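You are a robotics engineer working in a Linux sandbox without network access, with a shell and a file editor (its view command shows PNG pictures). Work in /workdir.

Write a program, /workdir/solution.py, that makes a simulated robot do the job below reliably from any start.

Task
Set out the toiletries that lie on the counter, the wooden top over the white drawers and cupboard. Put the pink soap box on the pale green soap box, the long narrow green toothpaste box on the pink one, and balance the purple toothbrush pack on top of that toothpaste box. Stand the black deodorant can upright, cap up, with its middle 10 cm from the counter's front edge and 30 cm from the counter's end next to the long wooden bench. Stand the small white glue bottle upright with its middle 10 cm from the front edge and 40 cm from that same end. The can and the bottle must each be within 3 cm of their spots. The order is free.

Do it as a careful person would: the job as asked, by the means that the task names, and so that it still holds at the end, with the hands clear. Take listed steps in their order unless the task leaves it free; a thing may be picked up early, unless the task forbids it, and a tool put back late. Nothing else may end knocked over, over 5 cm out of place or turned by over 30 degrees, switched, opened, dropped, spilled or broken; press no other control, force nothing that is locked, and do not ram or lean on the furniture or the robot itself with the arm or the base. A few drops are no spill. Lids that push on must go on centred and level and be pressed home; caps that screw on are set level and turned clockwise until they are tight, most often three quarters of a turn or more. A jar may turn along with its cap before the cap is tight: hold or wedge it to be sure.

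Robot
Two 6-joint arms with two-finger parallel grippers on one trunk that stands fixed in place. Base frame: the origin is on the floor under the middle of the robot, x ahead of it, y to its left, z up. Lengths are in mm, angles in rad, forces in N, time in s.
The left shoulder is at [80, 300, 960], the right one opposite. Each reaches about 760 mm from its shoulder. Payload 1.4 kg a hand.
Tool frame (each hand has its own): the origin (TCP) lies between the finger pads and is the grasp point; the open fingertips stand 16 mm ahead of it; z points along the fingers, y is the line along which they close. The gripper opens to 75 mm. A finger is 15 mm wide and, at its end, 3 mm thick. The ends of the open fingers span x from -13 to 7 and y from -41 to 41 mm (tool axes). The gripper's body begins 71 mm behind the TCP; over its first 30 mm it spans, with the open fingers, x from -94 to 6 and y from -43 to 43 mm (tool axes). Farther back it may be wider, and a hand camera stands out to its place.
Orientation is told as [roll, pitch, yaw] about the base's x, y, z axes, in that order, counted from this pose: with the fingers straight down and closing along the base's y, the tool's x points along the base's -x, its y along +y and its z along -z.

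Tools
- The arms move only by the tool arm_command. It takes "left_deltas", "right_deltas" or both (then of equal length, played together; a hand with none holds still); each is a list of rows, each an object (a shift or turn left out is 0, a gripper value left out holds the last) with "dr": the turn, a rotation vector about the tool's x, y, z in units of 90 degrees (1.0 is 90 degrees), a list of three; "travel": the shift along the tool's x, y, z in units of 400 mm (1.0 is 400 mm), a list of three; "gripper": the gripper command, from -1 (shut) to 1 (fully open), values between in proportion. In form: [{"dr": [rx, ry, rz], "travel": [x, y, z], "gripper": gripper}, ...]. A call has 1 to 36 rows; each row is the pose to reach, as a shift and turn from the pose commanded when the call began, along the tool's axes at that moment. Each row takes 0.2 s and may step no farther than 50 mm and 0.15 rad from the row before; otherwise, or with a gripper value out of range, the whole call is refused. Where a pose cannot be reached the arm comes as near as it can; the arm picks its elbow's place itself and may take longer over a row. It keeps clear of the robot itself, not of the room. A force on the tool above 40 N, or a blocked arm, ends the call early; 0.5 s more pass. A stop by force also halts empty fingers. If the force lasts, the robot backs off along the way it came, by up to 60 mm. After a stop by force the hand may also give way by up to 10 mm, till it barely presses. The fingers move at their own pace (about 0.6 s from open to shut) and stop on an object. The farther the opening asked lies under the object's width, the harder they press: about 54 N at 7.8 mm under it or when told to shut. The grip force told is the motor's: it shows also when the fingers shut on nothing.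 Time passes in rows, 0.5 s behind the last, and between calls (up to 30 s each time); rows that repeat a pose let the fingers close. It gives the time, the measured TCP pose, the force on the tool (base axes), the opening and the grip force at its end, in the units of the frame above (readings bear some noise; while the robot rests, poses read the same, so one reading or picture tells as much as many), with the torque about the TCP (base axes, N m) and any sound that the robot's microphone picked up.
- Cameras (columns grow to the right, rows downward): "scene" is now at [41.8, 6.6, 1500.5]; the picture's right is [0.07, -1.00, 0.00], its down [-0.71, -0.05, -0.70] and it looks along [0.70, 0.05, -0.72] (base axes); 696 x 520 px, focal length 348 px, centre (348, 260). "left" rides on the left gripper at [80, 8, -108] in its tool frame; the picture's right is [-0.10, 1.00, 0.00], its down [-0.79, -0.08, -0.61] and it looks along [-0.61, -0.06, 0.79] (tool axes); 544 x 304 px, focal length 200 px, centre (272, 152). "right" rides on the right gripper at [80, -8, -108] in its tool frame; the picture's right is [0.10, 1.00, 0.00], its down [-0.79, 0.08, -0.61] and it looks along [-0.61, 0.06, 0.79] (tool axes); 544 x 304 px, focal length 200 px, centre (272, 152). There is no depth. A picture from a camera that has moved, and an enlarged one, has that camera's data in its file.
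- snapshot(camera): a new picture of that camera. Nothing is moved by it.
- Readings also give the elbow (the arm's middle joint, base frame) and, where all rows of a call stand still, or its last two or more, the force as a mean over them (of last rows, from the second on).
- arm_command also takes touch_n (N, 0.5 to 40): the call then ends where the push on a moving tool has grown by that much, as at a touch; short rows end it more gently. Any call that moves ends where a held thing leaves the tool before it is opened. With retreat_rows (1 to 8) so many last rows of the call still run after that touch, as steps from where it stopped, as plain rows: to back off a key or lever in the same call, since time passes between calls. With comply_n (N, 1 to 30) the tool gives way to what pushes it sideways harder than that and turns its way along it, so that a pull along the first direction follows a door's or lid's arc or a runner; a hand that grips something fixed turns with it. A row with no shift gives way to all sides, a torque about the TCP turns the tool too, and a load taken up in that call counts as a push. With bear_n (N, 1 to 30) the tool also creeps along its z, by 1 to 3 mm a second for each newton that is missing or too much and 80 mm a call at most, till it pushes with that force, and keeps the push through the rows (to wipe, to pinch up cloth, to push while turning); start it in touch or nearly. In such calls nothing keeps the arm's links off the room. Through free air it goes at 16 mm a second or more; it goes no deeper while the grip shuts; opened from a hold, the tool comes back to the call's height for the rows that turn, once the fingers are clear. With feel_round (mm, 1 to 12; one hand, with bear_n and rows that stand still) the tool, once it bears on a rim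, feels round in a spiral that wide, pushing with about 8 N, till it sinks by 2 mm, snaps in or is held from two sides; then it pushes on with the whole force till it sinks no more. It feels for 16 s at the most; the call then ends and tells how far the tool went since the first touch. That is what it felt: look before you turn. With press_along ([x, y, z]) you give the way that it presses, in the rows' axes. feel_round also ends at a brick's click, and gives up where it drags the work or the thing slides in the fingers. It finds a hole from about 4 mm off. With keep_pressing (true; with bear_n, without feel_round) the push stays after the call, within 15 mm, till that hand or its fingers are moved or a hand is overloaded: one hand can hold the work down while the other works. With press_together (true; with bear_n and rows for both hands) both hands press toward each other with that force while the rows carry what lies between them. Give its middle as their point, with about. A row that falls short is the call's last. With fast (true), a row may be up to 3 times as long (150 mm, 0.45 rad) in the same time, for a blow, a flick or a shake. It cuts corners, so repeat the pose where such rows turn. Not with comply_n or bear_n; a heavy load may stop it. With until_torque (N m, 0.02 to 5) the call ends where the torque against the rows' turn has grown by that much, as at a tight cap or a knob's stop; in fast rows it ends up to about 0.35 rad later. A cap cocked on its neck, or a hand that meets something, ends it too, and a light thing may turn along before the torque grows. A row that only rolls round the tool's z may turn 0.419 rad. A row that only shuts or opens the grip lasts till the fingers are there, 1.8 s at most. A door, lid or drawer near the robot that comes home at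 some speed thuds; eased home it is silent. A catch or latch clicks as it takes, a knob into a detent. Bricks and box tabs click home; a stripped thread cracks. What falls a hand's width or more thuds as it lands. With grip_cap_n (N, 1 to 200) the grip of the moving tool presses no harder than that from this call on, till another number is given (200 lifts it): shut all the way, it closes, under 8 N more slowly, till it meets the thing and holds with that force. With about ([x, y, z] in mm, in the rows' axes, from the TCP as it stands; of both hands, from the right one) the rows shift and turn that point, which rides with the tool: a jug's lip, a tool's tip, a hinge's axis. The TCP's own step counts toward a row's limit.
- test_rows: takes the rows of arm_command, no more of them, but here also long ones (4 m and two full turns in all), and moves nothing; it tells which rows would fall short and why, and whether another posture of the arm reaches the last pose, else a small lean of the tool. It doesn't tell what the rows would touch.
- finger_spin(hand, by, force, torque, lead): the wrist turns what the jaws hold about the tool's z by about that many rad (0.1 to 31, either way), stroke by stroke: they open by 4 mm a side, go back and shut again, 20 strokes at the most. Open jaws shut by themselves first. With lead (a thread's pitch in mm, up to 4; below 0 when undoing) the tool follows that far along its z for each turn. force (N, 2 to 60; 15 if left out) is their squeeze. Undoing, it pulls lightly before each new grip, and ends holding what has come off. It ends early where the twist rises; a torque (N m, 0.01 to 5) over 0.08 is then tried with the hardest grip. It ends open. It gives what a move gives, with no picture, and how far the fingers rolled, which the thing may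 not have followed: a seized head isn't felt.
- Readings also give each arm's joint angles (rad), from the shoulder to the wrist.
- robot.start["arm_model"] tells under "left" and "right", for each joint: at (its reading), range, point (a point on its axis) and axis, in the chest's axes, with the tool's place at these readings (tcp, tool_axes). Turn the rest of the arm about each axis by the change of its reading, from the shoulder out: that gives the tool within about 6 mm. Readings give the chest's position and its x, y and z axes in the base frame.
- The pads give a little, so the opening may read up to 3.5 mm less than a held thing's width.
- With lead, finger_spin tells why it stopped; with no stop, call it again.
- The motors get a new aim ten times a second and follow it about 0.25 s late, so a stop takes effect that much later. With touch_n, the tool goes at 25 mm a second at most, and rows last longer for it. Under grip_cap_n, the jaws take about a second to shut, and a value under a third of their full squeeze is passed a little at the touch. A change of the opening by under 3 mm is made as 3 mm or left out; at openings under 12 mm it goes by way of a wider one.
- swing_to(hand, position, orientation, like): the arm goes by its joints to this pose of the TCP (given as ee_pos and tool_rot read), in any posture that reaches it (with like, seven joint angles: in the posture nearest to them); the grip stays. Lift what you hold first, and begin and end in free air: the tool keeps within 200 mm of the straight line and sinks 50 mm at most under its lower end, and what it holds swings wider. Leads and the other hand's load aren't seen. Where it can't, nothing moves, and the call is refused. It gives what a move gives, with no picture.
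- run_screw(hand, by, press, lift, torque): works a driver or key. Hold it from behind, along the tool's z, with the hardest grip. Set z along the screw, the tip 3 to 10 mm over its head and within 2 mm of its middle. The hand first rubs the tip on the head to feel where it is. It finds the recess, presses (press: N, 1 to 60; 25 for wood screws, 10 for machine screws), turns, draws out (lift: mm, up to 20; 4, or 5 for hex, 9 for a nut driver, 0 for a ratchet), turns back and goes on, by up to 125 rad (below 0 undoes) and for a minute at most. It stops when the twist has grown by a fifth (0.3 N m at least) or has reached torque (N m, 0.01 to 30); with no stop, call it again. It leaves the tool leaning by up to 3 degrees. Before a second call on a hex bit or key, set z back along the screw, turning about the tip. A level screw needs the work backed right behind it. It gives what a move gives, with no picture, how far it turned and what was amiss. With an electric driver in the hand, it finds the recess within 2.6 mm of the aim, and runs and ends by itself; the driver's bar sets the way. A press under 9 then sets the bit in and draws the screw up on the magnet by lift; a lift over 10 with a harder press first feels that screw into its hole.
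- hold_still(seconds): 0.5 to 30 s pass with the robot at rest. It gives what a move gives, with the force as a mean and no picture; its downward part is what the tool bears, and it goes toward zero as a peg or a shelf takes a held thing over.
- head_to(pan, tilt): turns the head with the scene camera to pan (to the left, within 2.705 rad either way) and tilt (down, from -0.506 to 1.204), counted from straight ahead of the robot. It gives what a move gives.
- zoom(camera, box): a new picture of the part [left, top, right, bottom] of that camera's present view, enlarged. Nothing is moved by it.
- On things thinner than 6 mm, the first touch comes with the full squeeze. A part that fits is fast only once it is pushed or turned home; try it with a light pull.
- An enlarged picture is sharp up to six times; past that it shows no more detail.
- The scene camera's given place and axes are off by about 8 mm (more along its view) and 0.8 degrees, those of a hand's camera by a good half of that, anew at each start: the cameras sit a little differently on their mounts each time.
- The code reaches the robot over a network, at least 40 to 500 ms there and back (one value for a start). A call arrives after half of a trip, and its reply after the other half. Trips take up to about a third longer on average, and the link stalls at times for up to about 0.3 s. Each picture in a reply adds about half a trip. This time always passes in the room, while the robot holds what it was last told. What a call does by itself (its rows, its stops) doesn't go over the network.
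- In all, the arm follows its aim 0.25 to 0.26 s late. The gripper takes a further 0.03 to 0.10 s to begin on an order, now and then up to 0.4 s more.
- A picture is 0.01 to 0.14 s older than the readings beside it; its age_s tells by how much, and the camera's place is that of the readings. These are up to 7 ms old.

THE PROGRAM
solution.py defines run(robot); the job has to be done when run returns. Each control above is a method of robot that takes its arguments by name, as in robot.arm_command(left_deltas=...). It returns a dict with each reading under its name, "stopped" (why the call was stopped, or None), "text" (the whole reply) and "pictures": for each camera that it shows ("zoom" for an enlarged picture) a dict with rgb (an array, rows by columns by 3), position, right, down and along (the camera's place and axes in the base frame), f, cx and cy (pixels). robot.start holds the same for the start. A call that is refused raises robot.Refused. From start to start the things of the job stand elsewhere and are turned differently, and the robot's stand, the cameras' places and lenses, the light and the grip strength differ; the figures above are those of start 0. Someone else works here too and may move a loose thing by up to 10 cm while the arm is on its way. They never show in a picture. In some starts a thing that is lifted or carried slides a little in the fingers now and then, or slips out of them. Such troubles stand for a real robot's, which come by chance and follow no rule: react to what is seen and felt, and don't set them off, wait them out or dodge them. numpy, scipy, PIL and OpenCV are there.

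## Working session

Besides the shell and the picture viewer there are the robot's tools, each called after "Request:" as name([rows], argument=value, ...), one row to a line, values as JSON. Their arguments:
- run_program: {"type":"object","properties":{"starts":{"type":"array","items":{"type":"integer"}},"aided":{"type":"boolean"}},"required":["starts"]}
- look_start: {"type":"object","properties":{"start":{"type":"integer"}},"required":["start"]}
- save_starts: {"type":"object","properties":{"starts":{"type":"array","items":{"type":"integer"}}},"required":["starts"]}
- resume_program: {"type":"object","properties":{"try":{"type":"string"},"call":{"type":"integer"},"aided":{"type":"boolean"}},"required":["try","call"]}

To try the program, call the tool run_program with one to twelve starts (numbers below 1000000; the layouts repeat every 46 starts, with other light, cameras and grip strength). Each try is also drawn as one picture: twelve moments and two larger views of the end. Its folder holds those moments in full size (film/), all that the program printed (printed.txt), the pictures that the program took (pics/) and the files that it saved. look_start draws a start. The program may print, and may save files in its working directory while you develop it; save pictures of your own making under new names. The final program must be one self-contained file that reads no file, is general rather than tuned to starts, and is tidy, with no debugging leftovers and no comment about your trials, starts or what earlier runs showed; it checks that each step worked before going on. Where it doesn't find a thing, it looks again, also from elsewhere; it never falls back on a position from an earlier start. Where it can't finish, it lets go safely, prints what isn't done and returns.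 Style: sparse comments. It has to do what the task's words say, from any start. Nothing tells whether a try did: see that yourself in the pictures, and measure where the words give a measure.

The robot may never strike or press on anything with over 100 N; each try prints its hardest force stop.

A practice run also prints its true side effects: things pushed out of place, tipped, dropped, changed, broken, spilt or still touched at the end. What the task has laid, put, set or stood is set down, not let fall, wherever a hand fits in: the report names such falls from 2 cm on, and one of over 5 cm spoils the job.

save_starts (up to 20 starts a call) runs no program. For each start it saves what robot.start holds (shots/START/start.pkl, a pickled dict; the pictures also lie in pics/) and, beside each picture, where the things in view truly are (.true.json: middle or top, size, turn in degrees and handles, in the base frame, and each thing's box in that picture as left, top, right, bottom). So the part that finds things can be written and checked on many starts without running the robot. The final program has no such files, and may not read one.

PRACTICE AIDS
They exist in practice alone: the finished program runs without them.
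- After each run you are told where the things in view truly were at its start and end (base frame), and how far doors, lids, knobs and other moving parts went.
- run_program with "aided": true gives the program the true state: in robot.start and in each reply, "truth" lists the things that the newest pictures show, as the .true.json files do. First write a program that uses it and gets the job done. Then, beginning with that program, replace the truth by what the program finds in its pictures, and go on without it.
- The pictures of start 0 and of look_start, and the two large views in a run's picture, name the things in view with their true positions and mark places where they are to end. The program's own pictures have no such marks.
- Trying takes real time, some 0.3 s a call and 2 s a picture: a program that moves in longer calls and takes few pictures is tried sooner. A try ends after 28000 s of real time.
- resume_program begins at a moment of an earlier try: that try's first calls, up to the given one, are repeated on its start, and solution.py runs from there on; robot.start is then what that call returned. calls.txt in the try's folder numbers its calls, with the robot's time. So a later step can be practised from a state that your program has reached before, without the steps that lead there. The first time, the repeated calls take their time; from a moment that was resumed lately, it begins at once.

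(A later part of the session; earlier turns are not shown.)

View /tmp/m.jpg

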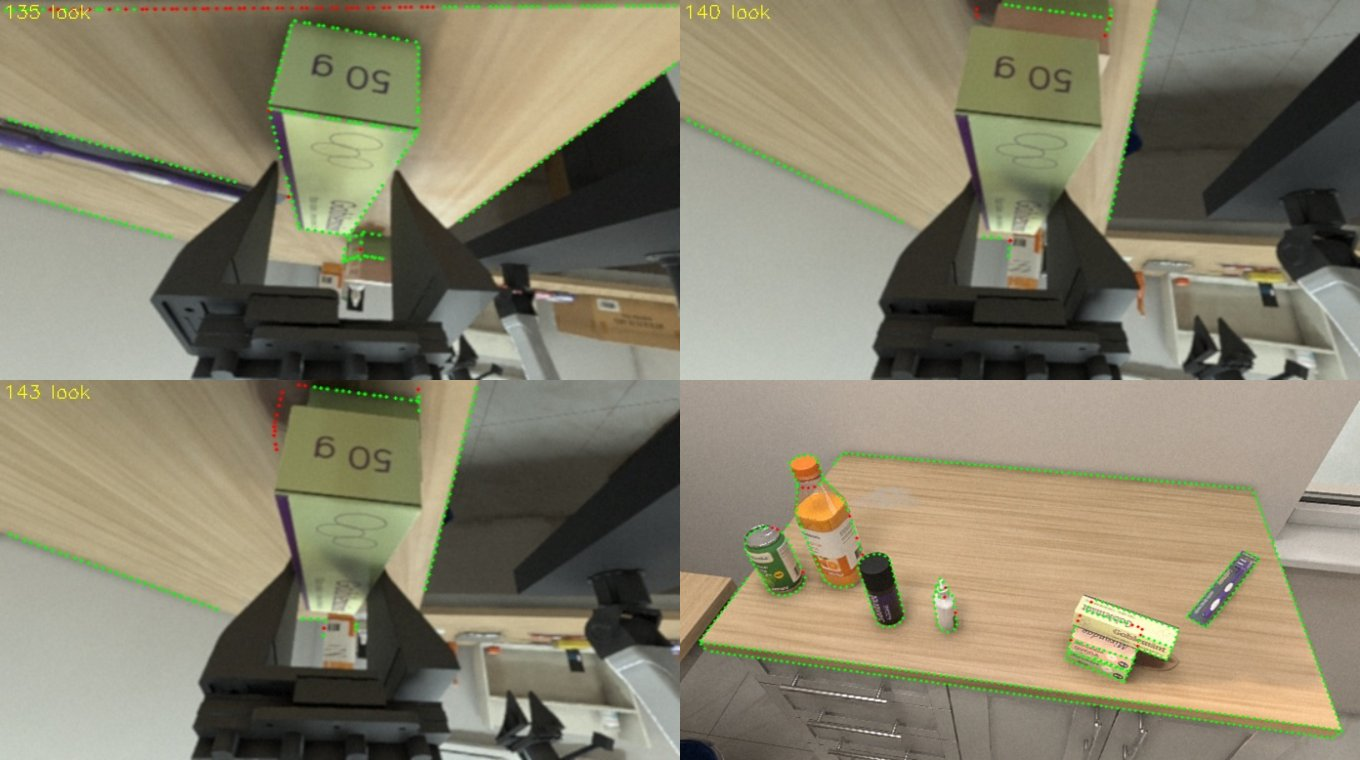

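```bash
cd /workdir && wc -l src/*.py dev/*.py && cat src/1_geom.py src/2_vision.py
```

```text
   276 src/1_geom.py
   315 src/2_vision.py
   241 src/3_arm.py
   283 src/4_plan.py
   509 src/5_job.py
    57 dev/basic.py
    40 dev/col.py
    26 dev/data.py
    22 dev/e2.py
    40 dev/e3.py
     5 dev/ed.py
    18 dev/gmm.py
    88 dev/hooks.py
    39 dev/kin.py
    16 dev/lay.py
     8 dev/lg.py
    18 dev/load.py
     7 dev/mo.py
    21 dev/p1.py
    15 dev/p2.py
    16 dev/rect.py
    46 dev/s1.py
    13 dev/sheet.py
    12 dev/t1.py
    14 dev/t10.py
    47 dev/t11.py
    16 dev/t12.py
    32 dev/t2.py
    23 dev/t3.py
     9 dev/t4.py
    40 dev/t5.py
    29 dev/t6.py
    16 dev/t7.py
    15 dev/t8.py
    49 dev/t9.py
    16 dev/tab.py
    15 dev/tab2.py
    27 dev/u1.py
    10 dev/u2.py
    15 dev/u3.py
     6 dev/u4.py
    23 dev/u5.py
    11 dev/u6.py
    89 dev/vis.py
    11 dev/w1.py
    17 dev/x1.py
    25 dev/x2.py
    18 dev/x3.py
    11 dev/x4.py
     7 dev/y1.py
  2722 total
"""Sets out the toiletries on the counter.

The head camera maps the counter and the things on it. The hand cameras tie each
hand to that map before every grasp and every set-down. Lengths are in mm.
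"""
import copy
from collections import Counter as Tally, namedtuple
from contextlib import suppress
from heapq import heappop, heappush
from itertools import count as count_up, product

import cv2
import numpy as np
from scipy.ndimage import gaussian_filter1d
from scipy.spatial import ConvexHull
from scipy.spatial.transform import Rotation

TOP = 900.0
COUNTER_SIZE = (608.0, 1010.0, 25.5)
BYSTANDERS = ("juice", "drink")
UP = np.array([0.0, 0.0, 1.0])
DOWN = np.diag([-1.0, 1.0, -1.0])
CORNERS = np.array(list(product((-1.0, 1.0), repeat=3)))


# ---------------------------------------------------------------- geometry

def turn(vector):
    return Rotation.from_rotvec(vector).as_matrix()


def turn_of(R):
    return Rotation.from_matrix(R).as_rotvec()


def about_axis(angle, i, j):
    R = np.zeros(np.shape(angle) + (3, 3)) + np.eye(3)
    R[..., i, i] = R[..., j, j] = np.cos(angle)
    R[..., j, i] = np.sin(angle)
    R[..., i, j] = -R[..., j, i]
    return R


def rx(angle):
    return about_axis(angle, 1, 2)


def ry(angle):
    return about_axis(angle, 2, 0)


def rz(angle):
    return about_axis(angle, 0, 1)


def inv(R):
    return np.swapaxes(R, -1, -2)


def apply(R, v):
    return (R @ np.asarray(v, float)[..., None])[..., 0]


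def norm(v):
    return np.linalg.norm(v, axis=-1)


def unit(v):
    return v / np.maximum(norm(v), 1e-9)[..., None]


def combos(*values):
    return [a.ravel() for a in np.meshgrid(*values, indexing="ij")]


class Pose(namedtuple("Pose", "p R")):
    """A place and axes, or an array of them."""

    def __mul__(self, other):
        return Pose(self.p + apply(self.R, other.p), self.R @ other.R)

    def inverse(self):
        return Pose(-apply(inv(self.R), self.p), inv(self.R))

    def pick(self, index):
        return Pose(self.p[index], self.R[index])

    def shifted(self, shift):
        return Pose(self.p + shift, self.R)

    def placed(self, points):
        return self.p[..., None, :] + points @ inv(self.R)


def twist(x, about):
    R = turn(x[3:])
    return Pose(about - R @ about + x[:3], R)


class Solid(namedtuple("Solid", "p R half round", defaults=[False])):
    """A box, or a cylinder about its z."""

    def distance(self, points):
        d = np.abs((points - self.p) @ self.R)
        if self.round:
            d = np.stack([np.hypot(d[..., 0], d[..., 1]) - self.half[0], d[..., 2] - self.half[2]], -1)
        else:
            d = d - self.half
        return norm(np.maximum(d, 0)) + np.minimum(d.max(-1), 0)

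    def hides(self, points, eye):
        start = (points - self.p) @ self.R
        ray = (eye - self.p) @ self.R - start + 1e-9
        a, b = (-np.array(self.half) - start) / ray, (self.half - start) / ray
        enter, leave = np.minimum(a, b).max(-1), np.maximum(a, b).min(-1)
        return (leave > np.maximum(enter, 0.01)) & (enter < 1)


def lathe(profile, squash=1.0):
    angles = np.arange(24) * np.pi / 12
    return np.array([[r * np.cos(a), squash * r * np.sin(a), z] for z, r in profile for a in angles])


def polyline(points, closed=False):
    points = np.concatenate([points, points[:1]]) if closed else points
    return np.stack([points[:-1], points[1:]], 1)


def silhouette(points, eye):
    along = unit(points.mean(0) - eye)
    across = unit(np.cross(along, [0.3, 0.5, 0.81]))
    q = (points - eye) @ np.array([across, np.cross(along, across), along]).T
    return polyline(points[ConvexHull(q[:, :2] / np.maximum(q[:, 2:], 1.0)).vertices], closed=True)


# ------------------------------------------------------------------ things

class Thing:
    """A box at the pose p, R. 'rests' lists the ways it can lie, the usual one first."""

    def __init__(self, name, size, rests=()):
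        self.name, self.half = name, np.array(size) / 2
        self.rests = [np.eye(3), *rests]
        self.hulls = [CORNERS * self.half]
        self.parts = [(np.zeros(3), self.half, False)]
        self.symmetry = np.pi
        self.p = self.R = self.doubted = None

    def at(self, p, R):
        other = copy.copy(self)
        other.p, other.R, other.doubted = np.array(p, float), R, False
        return other

    def resting(self, xy, R, level):
        return self.at([xy[0], xy[1], level - (np.concatenate(self.hulls) @ R[2]).min()], R)

    def pose(self):
        return Pose(self.p, self.R)

    def rest(self):
        return max(self.rests, key=lambda rest: abs(rest[2] @ self.R[2]))

    def placed(self, points):
        return self.p + points @ self.R.T

    def heights(self):
        z = self.placed(np.concatenate(self.hulls))[:, 2]
        return z.min(), z.max()

    def footing(self):
        """The heading of its longer level side, and its half length, width and height as it rests."""
        upright = np.abs(self.R[2]).argmax()
        long, short = sorted({0, 1, 2} - {upright}, key=lambda axis: -self.half[axis])
        return np.arctan2(self.R[1, long], self.R[0, long]), self.half[[long, short, upright]]

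    def grid(self, step, inset=0):
        """Points all over its top."""
        heading, halves = self.footing()
        x, y = np.meshgrid(*[np.arange(inset - half, half - inset, step) for half in halves[:2]], indexing="ij")
        return self.p + np.stack([x, y, 0 * x + halves[2]], -1) @ rz(heading).T

    def from_middle(self, point):
        """How far the point lies off its middle, in half lengths and half widths."""
        heading, halves = self.footing()
        return np.abs((point - self.p) @ rz(heading) / halves)[..., :2].max(-1)

    def carries(self, other):
        return abs(other.heights()[0] - self.heights()[1]) < 4 and self.from_middle(other.p) < 1

    def solids(self):
        return [Solid(self.placed(c), self.R, half, is_round) for c, half, is_round in self.parts]

    def edges(self, eye):
        eye = (eye - self.p) @ self.R
        facing = CORNERS * eye > self.half
        pairs = [(i, i | bit) for i in range(8) for axis, bit in enumerate((4, 2, 1))
                 if not i & bit and np.delete(facing[i], axis).any()]
        return self.placed(self.hulls[0][np.array(pairs, int).reshape(-1, 2)])

    def skin(self):
        """Points on the surface, in the thing's own axes."""
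        points = []
        for centre, half, is_round in self.parts:
            steps = [np.linspace(-h, h, 2 + int(h / 14)) for h in half]
            if is_round:
                points.append(centre + lathe([(z, half[0]) for z in steps[2]])[::3])
            else:
                points.append(centre + np.stack(combos(*steps), 1))
        return np.concatenate(points)


class Bottle(Thing):
    """A body of revolution; each profile lists (height, radius) of one convex piece."""

    def __init__(self, name, profiles, squash=1.0, rests=()):
        height, radius = profiles[-1][-1][0], max(r for _, r in profiles[0])
        super().__init__(name, (2 * radius, 2 * radius * squash, height), rests)
        middle = UP * height / 2
        self.hulls = [lathe(p, squash if i == 0 else 1.0) - middle for i, p in enumerate(profiles)]
        self.parts = []
        for profile in profiles:
            (low, _), (high, radius) = np.min(profile, 0), np.max(profile, 0)
            self.parts.append((UP * (low + high) / 2 - middle, np.array([radius, radius, (high - low) / 2]), True))
        self.symmetry = np.pi if squash < 1 else 0.0

    def edges(self, eye):
        edges = []
        for i, hull in enumerate(self.hulls):
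            outline = silhouette(self.placed(hull), eye)
            for j, solid in enumerate(self.solids()):
                if j != i:
                    outline = outline[~solid.hides(outline.mean(1), eye)]
            edges.append(outline)
        return np.concatenate(edges)


class Pack(Thing):
    """A card with a blister along its middle."""

    def __init__(self, name):
        super().__init__(name, (236, 36, 15))
        self.parts = [(UP * -7.0, np.array([118, 18, 0.5]), False), (np.zeros(3), np.array([92, 10, 7.5]), False)]
        self.hulls = [centre + CORNERS * half for centre, half, _ in self.parts]

    def edges(self, eye):
        pieces = [np.linspace(a, b, 13) for a, b in polyline(self.hulls[0][[1, 3, 7, 5]], closed=True)]
        edges = self.placed(np.concatenate([polyline(p) for p in pieces]))
        return edges[~self.solids()[1].hides(edges.mean(1), eye)]


class Counter(Thing):
    """The slab of the counter: x runs to the wall and y to the bench."""

    def __init__(self):
        super().__init__("counter", COUNTER_SIZE)

    def spot(self, from_front, from_bench):
        return self.placed(self.half * [-1, 1, 1] + [from_front, -from_bench, 0])


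def make_things():
    on_side, on_end = rx(np.pi / 2), ry(np.pi / 2)
    things = [
        Bottle("juice", [[(0, 36), (8, 40), (150, 40), (205, 19)], [(205, 20), (237, 20)]]),
        Bottle("drink", [[(0, 26), (8, 33), (102, 33), (115, 27)]]),
        Bottle("can", [[(0, 22.5), (2.5, 24.5), (125.5, 24.5), (128, 22.5)]], rests=[on_end]),
        Pack("pack"),
        Thing("paste", (146, 40, 34), [on_side]),
        Thing("green", (96, 64, 31), [on_side, on_end]),
        Thing("pink", (96, 64, 31), [on_side, on_end]),
        Bottle("glue", [[(0, 19.5), (3, 21.5), (62, 21.5), (68, 19.5), (73, 13)], [(78, 9.5), (91, 9.5)],
                        [(91, 6), (108, 2.5)]], squash=32 / 43, rests=[on_side]),
    ]
    return {thing.name: thing for thing in things}




# ------------------------------------------------------------------ vision

# Per component, in hundredths: weight, mean and spread of log(R/G), log(G/B), log(G), counted from the wood's.
COLOURS = {
    "wood": [(80, 0, 1, -1, 2, 3, 7), (10, -5, -8, 1, 2, 4, 11), (10, 1, 3, -10, 4, 6, 30)],
    "pink": [(67, -8, -15, 29, 4, 3, 8), (20, 6, -4, -37, 4, 4, 16), (13, -6, -18, -1, 4, 6, 18)],
    "green": [(55, -24, 1, 32, 4, 4, 8), (26, -22, 11, -25, 6, 8, 18), (19, -20, -9, 24, 6, 6, 15)],
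    "paste": [(48, -16, -5, 31, 3, 7, 9), (38, -13, 7, -10, 3, 8, 15), (14, -6, -1, -34, 5, 14, 28)],
    "pack": [(41, -11, -25, -23, 4, 10, 32), (34, -18, -30, -54, 4, 5, 14), (25, -2, -61, -80, 6, 11, 26)],
    "can": [(41, -13, -24, -80, 3, 4, 40), (35, 0, -25, -140, 6, 33, 41), (24, -9, -44, -73, 3, 9, 29)],
    "glue": [(53, -9, -13, -6, 3, 4, 12), (32, -13, -20, 23, 2, 3, 11), (15, -27, 20, -53, 11, 17, 25)],
    "juice": [(57, 19, 56, -2, 6, 11, 8), (28, 29, 70, -39, 4, 23, 9), (15, -7, -13, -1, 3, 3, 12)],
    "drink": [(25, -11, -19, -16, 2, 3, 8), (35, -13, -13, 2, 5, 10, 28), (40, -51, 30, -49, 11, 10, 16)],
}
TINT = np.float32([[1, 0, 0], [-1, 1, 1], [0, -1, 0]])
RANDOM = np.random.default_rng(0)


def sample(image, uv):
    flat = uv.reshape(len(uv), -1, 2).astype(np.float32)
    values = cv2.remap(image, flat[..., 0], flat[..., 1], cv2.INTER_LINEAR, borderMode=cv2.BORDER_REPLICATE)
    return values.reshape(uv.shape[:-1] + image.shape[2:])


def paint(image, uv, value):
    cv2.fillConvexPoly(image, cv2.convexHull(np.clip(uv, -5000, 5000).round().astype(np.int32)), value)


def disc(radius):
    return cv2.getStructuringElement(cv2.MORPH_ELLIPSE, (2 * radius + 1, 2 * radius + 1))


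class View:
    """A picture with its camera's pose. 'free' marks the pixels that may be used."""

    def __init__(self, picture):
        rgb = picture["rgb"].astype(np.float32)
        axes = np.array([picture["right"], picture["down"], picture["along"]]).T
        self.pose = Pose(np.array(picture["position"], float), turn(turn_of(axes)))
        self.f, self.centre = picture["f"], np.array([picture["cx"], picture["cy"]]) - 0.5
        self.lab = cv2.GaussianBlur(cv2.cvtColor(rgb / 255, cv2.COLOR_RGB2Lab) * np.float32([1, 2, 2]), (0, 0), 0.6)
        self.tint = np.log(cv2.GaussianBlur(rgb, (0, 0), 0.6) + 6) @ TINT
        self.free = np.ones(rgb.shape[:2], np.uint8)
        self.size = np.array(rgb.shape[1::-1])
        self.likeness = {}

    def depth(self, points):
        return (points - self.pose.p) @ self.pose.R[:, 2]

    def project(self, points):
        q = (points - self.pose.p) @ self.pose.R
        return self.centre + self.f * q[..., :2] / np.maximum(q[..., 2:], 1)

    def on_level(self, uv, z):
        ray = self.pose.R @ np.append(uv - self.centre, self.f)
        return self.pose.p + ray * (z - self.pose.p[2]) / ray[2]

    def shows(self, points, others=()):
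        uv = self.project(points)
        ok = (self.depth(points) > 25) & (uv > 3).all(-1) & (uv < self.size - 4).all(-1)
        u, v = np.clip(uv.round(), 0, self.size - 1).astype(int).T
        ok &= self.free[v, u].T > 0
        for thing in others:
            for solid in thing.solids():
                ok &= ~solid.hides(points, self.pose.p)
        return ok

    def cover(self, points, margin):
        mask = np.ones_like(self.free)
        paint(mask, self.project(points), 0)
        self.free &= cv2.erode(mask, disc(margin))

    def cover_balls(self, points, radii):
        for uv, depth, radius in zip(self.project(points), self.depth(points), radii):
            if depth > 100:
                cv2.circle(self.free, tuple(uv.round().astype(int).tolist()), int(self.f * (radius + 18) / depth), 0, -1)

    def classify(self, counter):
        """Rates each pixel's likeness to each thing; beyond the counter, colours count for little."""
        points = counter.grid(12).reshape(-1, 3)
        uv = self.project(points[self.shows(points)])
        wood = np.median(sample(self.tint, uv) if len(uv) else self.tint.reshape(-1, 3), 0)
        density = dict.fromkeys(COLOURS, 0.0)
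        for name, table in COLOURS.items():
            for weight, mean, spread in (np.split(row, [1, 4]) for row in np.float32(table) / 100):
                clipped = np.minimum((wood + mean) @ np.linalg.inv(TINT), np.float32(np.log(261))) @ TINT
                density[name] += weight / spread.prod() * np.exp(-0.5 * (((self.tint - clipped) / spread) ** 2).sum(-1))
        rivals = density["wood"] + 0.1 * sum(density.values()) + 2
        other = 0.3 * (1 - density["wood"] / rivals)
        cap = np.full(self.free.shape, 0.25, np.float32)
        if len(uv):
            paint(cap, self.project(points[self.depth(points) > 20]), 1)
        self.likeness = {name: np.clip(own / (0.9 * own + rivals), other, cap) for name, own in density.items()}

    def outline(self, thing, others, step=6):
        """Evenly spread points on the thing's visible edges, with the edges' normals in the picture."""
        edges = thing.edges(self.pose.p)
        counts = 1 + (norm(edges[:, 1] - edges[:, 0]) / 1.5).astype(int)
        tangents = np.repeat((edges[:, 1] - edges[:, 0]) / counts[:, None], counts, 0)
        points = np.repeat(edges[:, 0], counts, 0) + tangents * np.concatenate([np.arange(n) + 0.5 for n in counts])[:, None]
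        ok = self.shows(points, [other for other in others if other.name != thing.name])
        along = self.project(points[ok] + tangents[ok]) - self.project(points[ok])
        chosen = np.flatnonzero(np.diff(np.cumsum(norm(along)) // step))
        return points[ok][chosen], unit(along[chosen])[:, ::-1] * [1, -1]

    def peaks(self, points, normals, reach):
        """How clearly an edge runs at each offset along the normals."""
        offsets, along = np.arange(-reach - 2, reach + 3), np.arange(-3, 4, 1.5)
        uv = (self.project(points)[:, None, None] + offsets[:, None, None] * normals[:, None, None]
              + along[:, None] * (normals[:, ::-1] * [1, -1])[:, None, None])
        colours = sample(self.lab, uv)
        slopes = (colours[:, 2:] - colours[:, :-2]) / 2
        strength = norm(slopes.mean(2)) ** 3 / (norm(slopes).mean(2) + 0.3) ** 2
        a, b, c = strength[:, :-2], strength[:, 1:-1], strength[:, 2:]
        weight = ((b > a) & (b >= c)) * b ** 2 / (b ** 2 + 9) * (sample(self.free, uv[:, 2:-2, 2]) > 0)
        fraction = np.clip(0.5 * (a - c) / np.minimum(a - 2 * b + c, -1e-6), -0.5, 0.5)
        peaks = weight * (1 - np.abs(fraction))
        peaks[:, 1:] += (weight * np.maximum(fraction, 0))[:, :-1]
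        peaks[:, :-1] += (weight * np.maximum(-fraction, 0))[:, 1:]
        return peaks

    def support(self, thing, others=()):
        """The share of the thing's visible edges that the picture bears out, and their count."""
        points, normals = self.outline(thing, others)
        if not len(points):
            return 0.0, 0
        found = self.peaks(points, normals, 2) @ [0.3, 1, 1, 1, 0.3]
        return np.minimum(found / 0.35, 1).mean(), len(points)

    def stencil(self, thing, corner, size):
        """A kernel that averages the thing's silhouette, less the band round it."""
        inside = np.zeros(size[::-1], np.uint8)
        for hull in thing.hulls:
            paint(inside, self.project(thing.placed(hull)) - corner, 1)
        band = cv2.dilate(inside, disc(5)) - cv2.dilate(inside, disc(1))
        return np.float32(inside / max(inside.sum(), 1) - 0.7 * band / max(band.sum(), 1))


def best_offset(J, peaks, now, tries):
    """The most likely parameters (unit prior), where J gives the edges' offsets per change from 'now'."""
    reach = peaks.shape[1] // 2

    def score(X, blur):
        table = np.log1p(15 * np.sqrt(blur) * gaussian_filter1d(peaks, blur, axis=1, mode="constant"))
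        index = np.clip(np.round((X - now) @ J.T).astype(int) + reach, 0, 2 * reach)
        return 0.3 * table[np.arange(len(J)), index].sum(1) - 0.5 * (X ** 2).sum(1)

    blur = max(1.0, reach / 9)
    X = RANDOM.standard_normal((tries + 1, len(now)))
    X[0] = 0
    X = now + X * min(1.0, 0.6 * reach / np.sqrt((J ** 2).sum(1).mean()))
    X = X[np.argsort(-score(X, blur))[:12]]
    for width in np.geomspace(1.3 * blur, 0.8, 10):
        miss = np.arange(-reach, reach + 1) - ((X - now) @ J.T)[..., None]
        pull = peaks * np.exp(-0.5 * (miss / width) ** 2)
        total = pull.sum(2) + 1e-9
        weight = 0.3 * total / (total + 0.15) / width ** 2
        H = J.T * weight[:, None] @ J + np.eye(len(now))
        X = X + np.linalg.solve(H, ((weight * (pull * miss).sum(2) / total) @ J - X)[..., None])[..., 0]
    return X[np.argmax(score(X, 1.0))]


def align(view, things, others, about, spread, stages, x=np.zeros(6)):
    """The rigid motion that lays the things' edges on the picture's, and its parameters.

    'spread' holds the likely shifts and turns about the point; stages lists (reach, tries); x is where to begin.
    """
    spread = np.diag(spread)
    for reach, tries in stages:
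        motion = twist(spread @ x, about)
        moved = [thing.at(*(motion * thing)) for thing in things]
        blockers = [thing for thing in moved + list(others) if thing.name != "counter"]
        points, normals = map(np.concatenate, zip(*[view.outline(thing, blockers) for thing in moved]))
        if len(points) < 4:
            break
        nudges = spread[:3].T[:, None] + np.cross(spread[3:].T[:, None], points - motion.placed(about[None]))
        J = ((view.project(points + 1e-3 * nudges) - view.project(points)) * normals).sum(-1).T / 1e-3
        x = best_offset(J, view.peaks(points, normals, reach), x, tries)
    return twist(spread @ x, about), x


def refit(view, thing, others, shift, yaw, reach):
    motion = align(view, [thing], others, thing.p, [shift, shift, 0, 0, 0, yaw], [(reach, 40 * reach), (4, 0)])[0]
    return thing.at(*(motion * thing))


def refit_held(view, held):
    """The held thing in the tool's axes: most often near where it was, else slid or turned in the fingers."""
    across, fits = 4 if isinstance(held, Pack) else 1.5, [(0.0, held)]
    for spread, rarity, starts in (([1.5, across, 1.5, 0.02, 0.03, 0.02], 0, 12), ([10, across, 10, 0.04, 0.25, 0.04], 4, 30)):
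        for start in [np.zeros(6), *RANDOM.standard_normal((starts, 6))]:
            motion, x = align(view, [held], [], np.zeros(3), spread, [(16, 200), (8, 0), (4, 0)], start)
            fit = held.at(*(motion * held))
            share, count = view.support(fit)
            fits.append((0.7 * count * (share - 0.5) - x @ x / 2 - rarity, fit))
    return max(fits, key=lambda pair: pair[0])[1]


def find_counter(view):
    """The counter, with the camera's correction that makes it level at its known height."""
    cell = 8
    size = (np.array(COUNTER_SIZE[:2]) / cell).round().astype(int)
    warmth = view.tint[..., 0] + view.tint[..., 1]
    wood = np.clip(warmth - np.percentile(warmth, 35), 0, 0.3) * (view.tint[..., 2] > 4)
    kernel = np.pad(np.ones(size, np.float32), 8, constant_values=-2)
    x, y = np.meshgrid(np.arange(-700, 701, cell), np.arange(-900, 901, cell), indexing="ij")
    plan = np.stack([x, y, 0 * x], -1)
    guesses = []
    for yaw in np.radians(np.arange(-24, 25, 3)):
        points = plan @ rz(yaw).T + [720, 0, TOP]
        match = cv2.matchTemplate(np.float32(sample(wood, view.project(points))), kernel, cv2.TM_CCORR)
        i, j = np.unravel_index(match.argmax(), match.shape) + np.array(kernel.shape) // 2
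        guesses.append((match.max(), yaw, points[i, j]))
    _, yaw, middle = max(guesses, key=lambda guess: guess[0])
    counter = Counter().resting(middle, rz(yaw), TOP - COUNTER_SIZE[2])
    spread = [15, 15, 10, 0.015, 0.015, 0.03]
    seen = align(view, [counter], [], counter.p, spread, [(20, 3000), (7, 200), (4, 0)])[0] * counter
    counter = counter.resting(seen.p, rz(np.arctan2(seen.R[1, 0], seen.R[0, 0])), TOP - COUNTER_SIZE[2])
    return counter, Pose(counter.p, counter.R) * seen.inverse()


def surface(view, thing, others):
    """Pixels that show the thing."""
    points = thing.placed(0.8 * thing.skin())
    return view.project(points[view.shows(points, [other for other in others if other.name != thing.name])])


def rating(view, thing, others):
    """How well edges and colours bear the thing out, from 0 to 1."""
    share, count = view.support(thing, others)
    uv = surface(view, thing, others)
    if count < 8 or not len(uv):
        return 0.0
    return share ** 2 * np.sqrt(sample(view.likeness[thing.name], uv).mean())


def agreement(witness, thing, others):
    """How well a second view, if there is one, bears the thing out."""
    if witness is None:
        return 1.0
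    share, count = witness.support(refit(witness, thing, others, 4, 3 / thing.half.max(), 12), others)
    return 0.25 + 0.75 * share if count >= 12 else 0.9


def candidates(view, thing, base, known):
    """Rated poses at which the thing may rest on the base."""
    level = base.heights()[1]
    likeness = view.likeness[thing.name] * view.free
    for other in known:
        for hull in other.hulls:
            paint(likeness, view.project(other.placed(hull)), 0.2)
    found = []
    for rest in thing.rests:
        height = thing.resting((0, 0), rest, level).p[2]
        points = base.grid(6) + UP * (height - level)
        heat = cv2.GaussianBlur(sample(likeness, view.project(points)) * view.shows(points), (0, 0), 3.5)
        for _ in range(4):
            i, j = np.unravel_index(heat.argmax(), heat.shape)
            if heat[i, j] < 0.2:
                break
            cv2.circle(heat, (int(j), int(i)), 11, 0, -1)
            uv, scale = view.project(points[i, j]), view.f / view.depth(points[i, j])
            half, slack = int(scale * norm(thing.half) * 1.3) + 8, int(scale * (15 + 0.7 * thing.half.max()))
            patch = cv2.getRectSubPix(likeness, (2 * (half + slack) + 1,) * 2, tuple(uv))
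            guesses = []
            for yaw in np.arange(0, np.pi if thing.symmetry or rest[2, 2] < 0.5 else 0.1, 8 / thing.half.max()):
                kernel = view.stencil(thing.at(points[i, j], rz(yaw) @ rest), uv - half, (2 * half + 1,) * 2)
                _, best, _, where = cv2.minMaxLoc(cv2.matchTemplate(patch, kernel, cv2.TM_CCORR))
                guesses.append((best, yaw, view.on_level(uv + where - slack, height)))
            fill, yaw, p = max(guesses, key=lambda guess: guess[0])
            guess = refit(view, thing.at(p, rz(yaw) @ rest), known, 5, 6 / thing.half.max(), 9)
            usual = 1.0 if rest is thing.rests[0] or thing.name == "can" else 0.65
            found.append((usual * rating(view, guess, known) * np.sqrt(max(fill, 0)), guess))
    return found


def overlap(a, b):
    points = a.placed(a.skin())
    return any(solid.distance(points).min() < -5 for solid in b.solids())


def find_things(view, counter, missing, known, witness=None):
    """The missing things that the picture shows on the counter or on a box, the clearest first."""
    found = {}
    for least in (0.55, 0.35, 0.2, 0.05):
        present = [*known, *found.values()]
        bases = [counter] + [box for box in present if type(box) is Thing and not any(map(box.carries, present))]
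        rated = [(value * (1.0 if base is counter else 0.8) * agreement(witness, guess, present), guess)
                 for thing in missing if thing.name not in found and (least > 0.1 or thing.name in BYSTANDERS)
                 for base in bases for value, guess in candidates(view, thing, base, present)
                 if value > least and base.carries(guess)]
        for value, thing in sorted(rated, key=lambda pair: -pair[0]):
            if value > least and thing.name not in found and not any(
                    overlap(thing, other) or overlap(other, thing) for other in [*known, *found.values()]):
                found[thing.name] = thing
    if "pink" in found and "green" in found:
        pink, green = found["pink"], found["green"]
        if np.less(*[sample(view.tint, surface(view, box, []))[:, 0].mean() for box in (pink, green)]):
            found.update(pink=pink.at(green.p, green.R), green=green.at(pink.p, pink.R))
    return found


def cap_first(view, can, others):
    """The can with its z toward the cap: the purple band is deepest at the cap's rim."""
    def purple(low, high):
        ring = lathe([(z, can.half[0]) for z in np.linspace(low, high, 4)])
        points = can.placed(ring)
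        facing = (unit(view.pose.p - points) * unit(ring * [1, 1, 0] @ can.R.T)).sum(1) > 0.15
        uv = view.project(points[facing & view.shows(points, [other for other in others if other.name != "can"])])
        return -sample(view.tint, uv)[:, 1].mean() if len(uv) else np.nan

    lead = purple(3, 14) - purple(-14, -3) + purple(-30, -21) - purple(21, 30)
    return can.at(can.p, can.R @ rx(np.pi)) if lead < 0 else can
```

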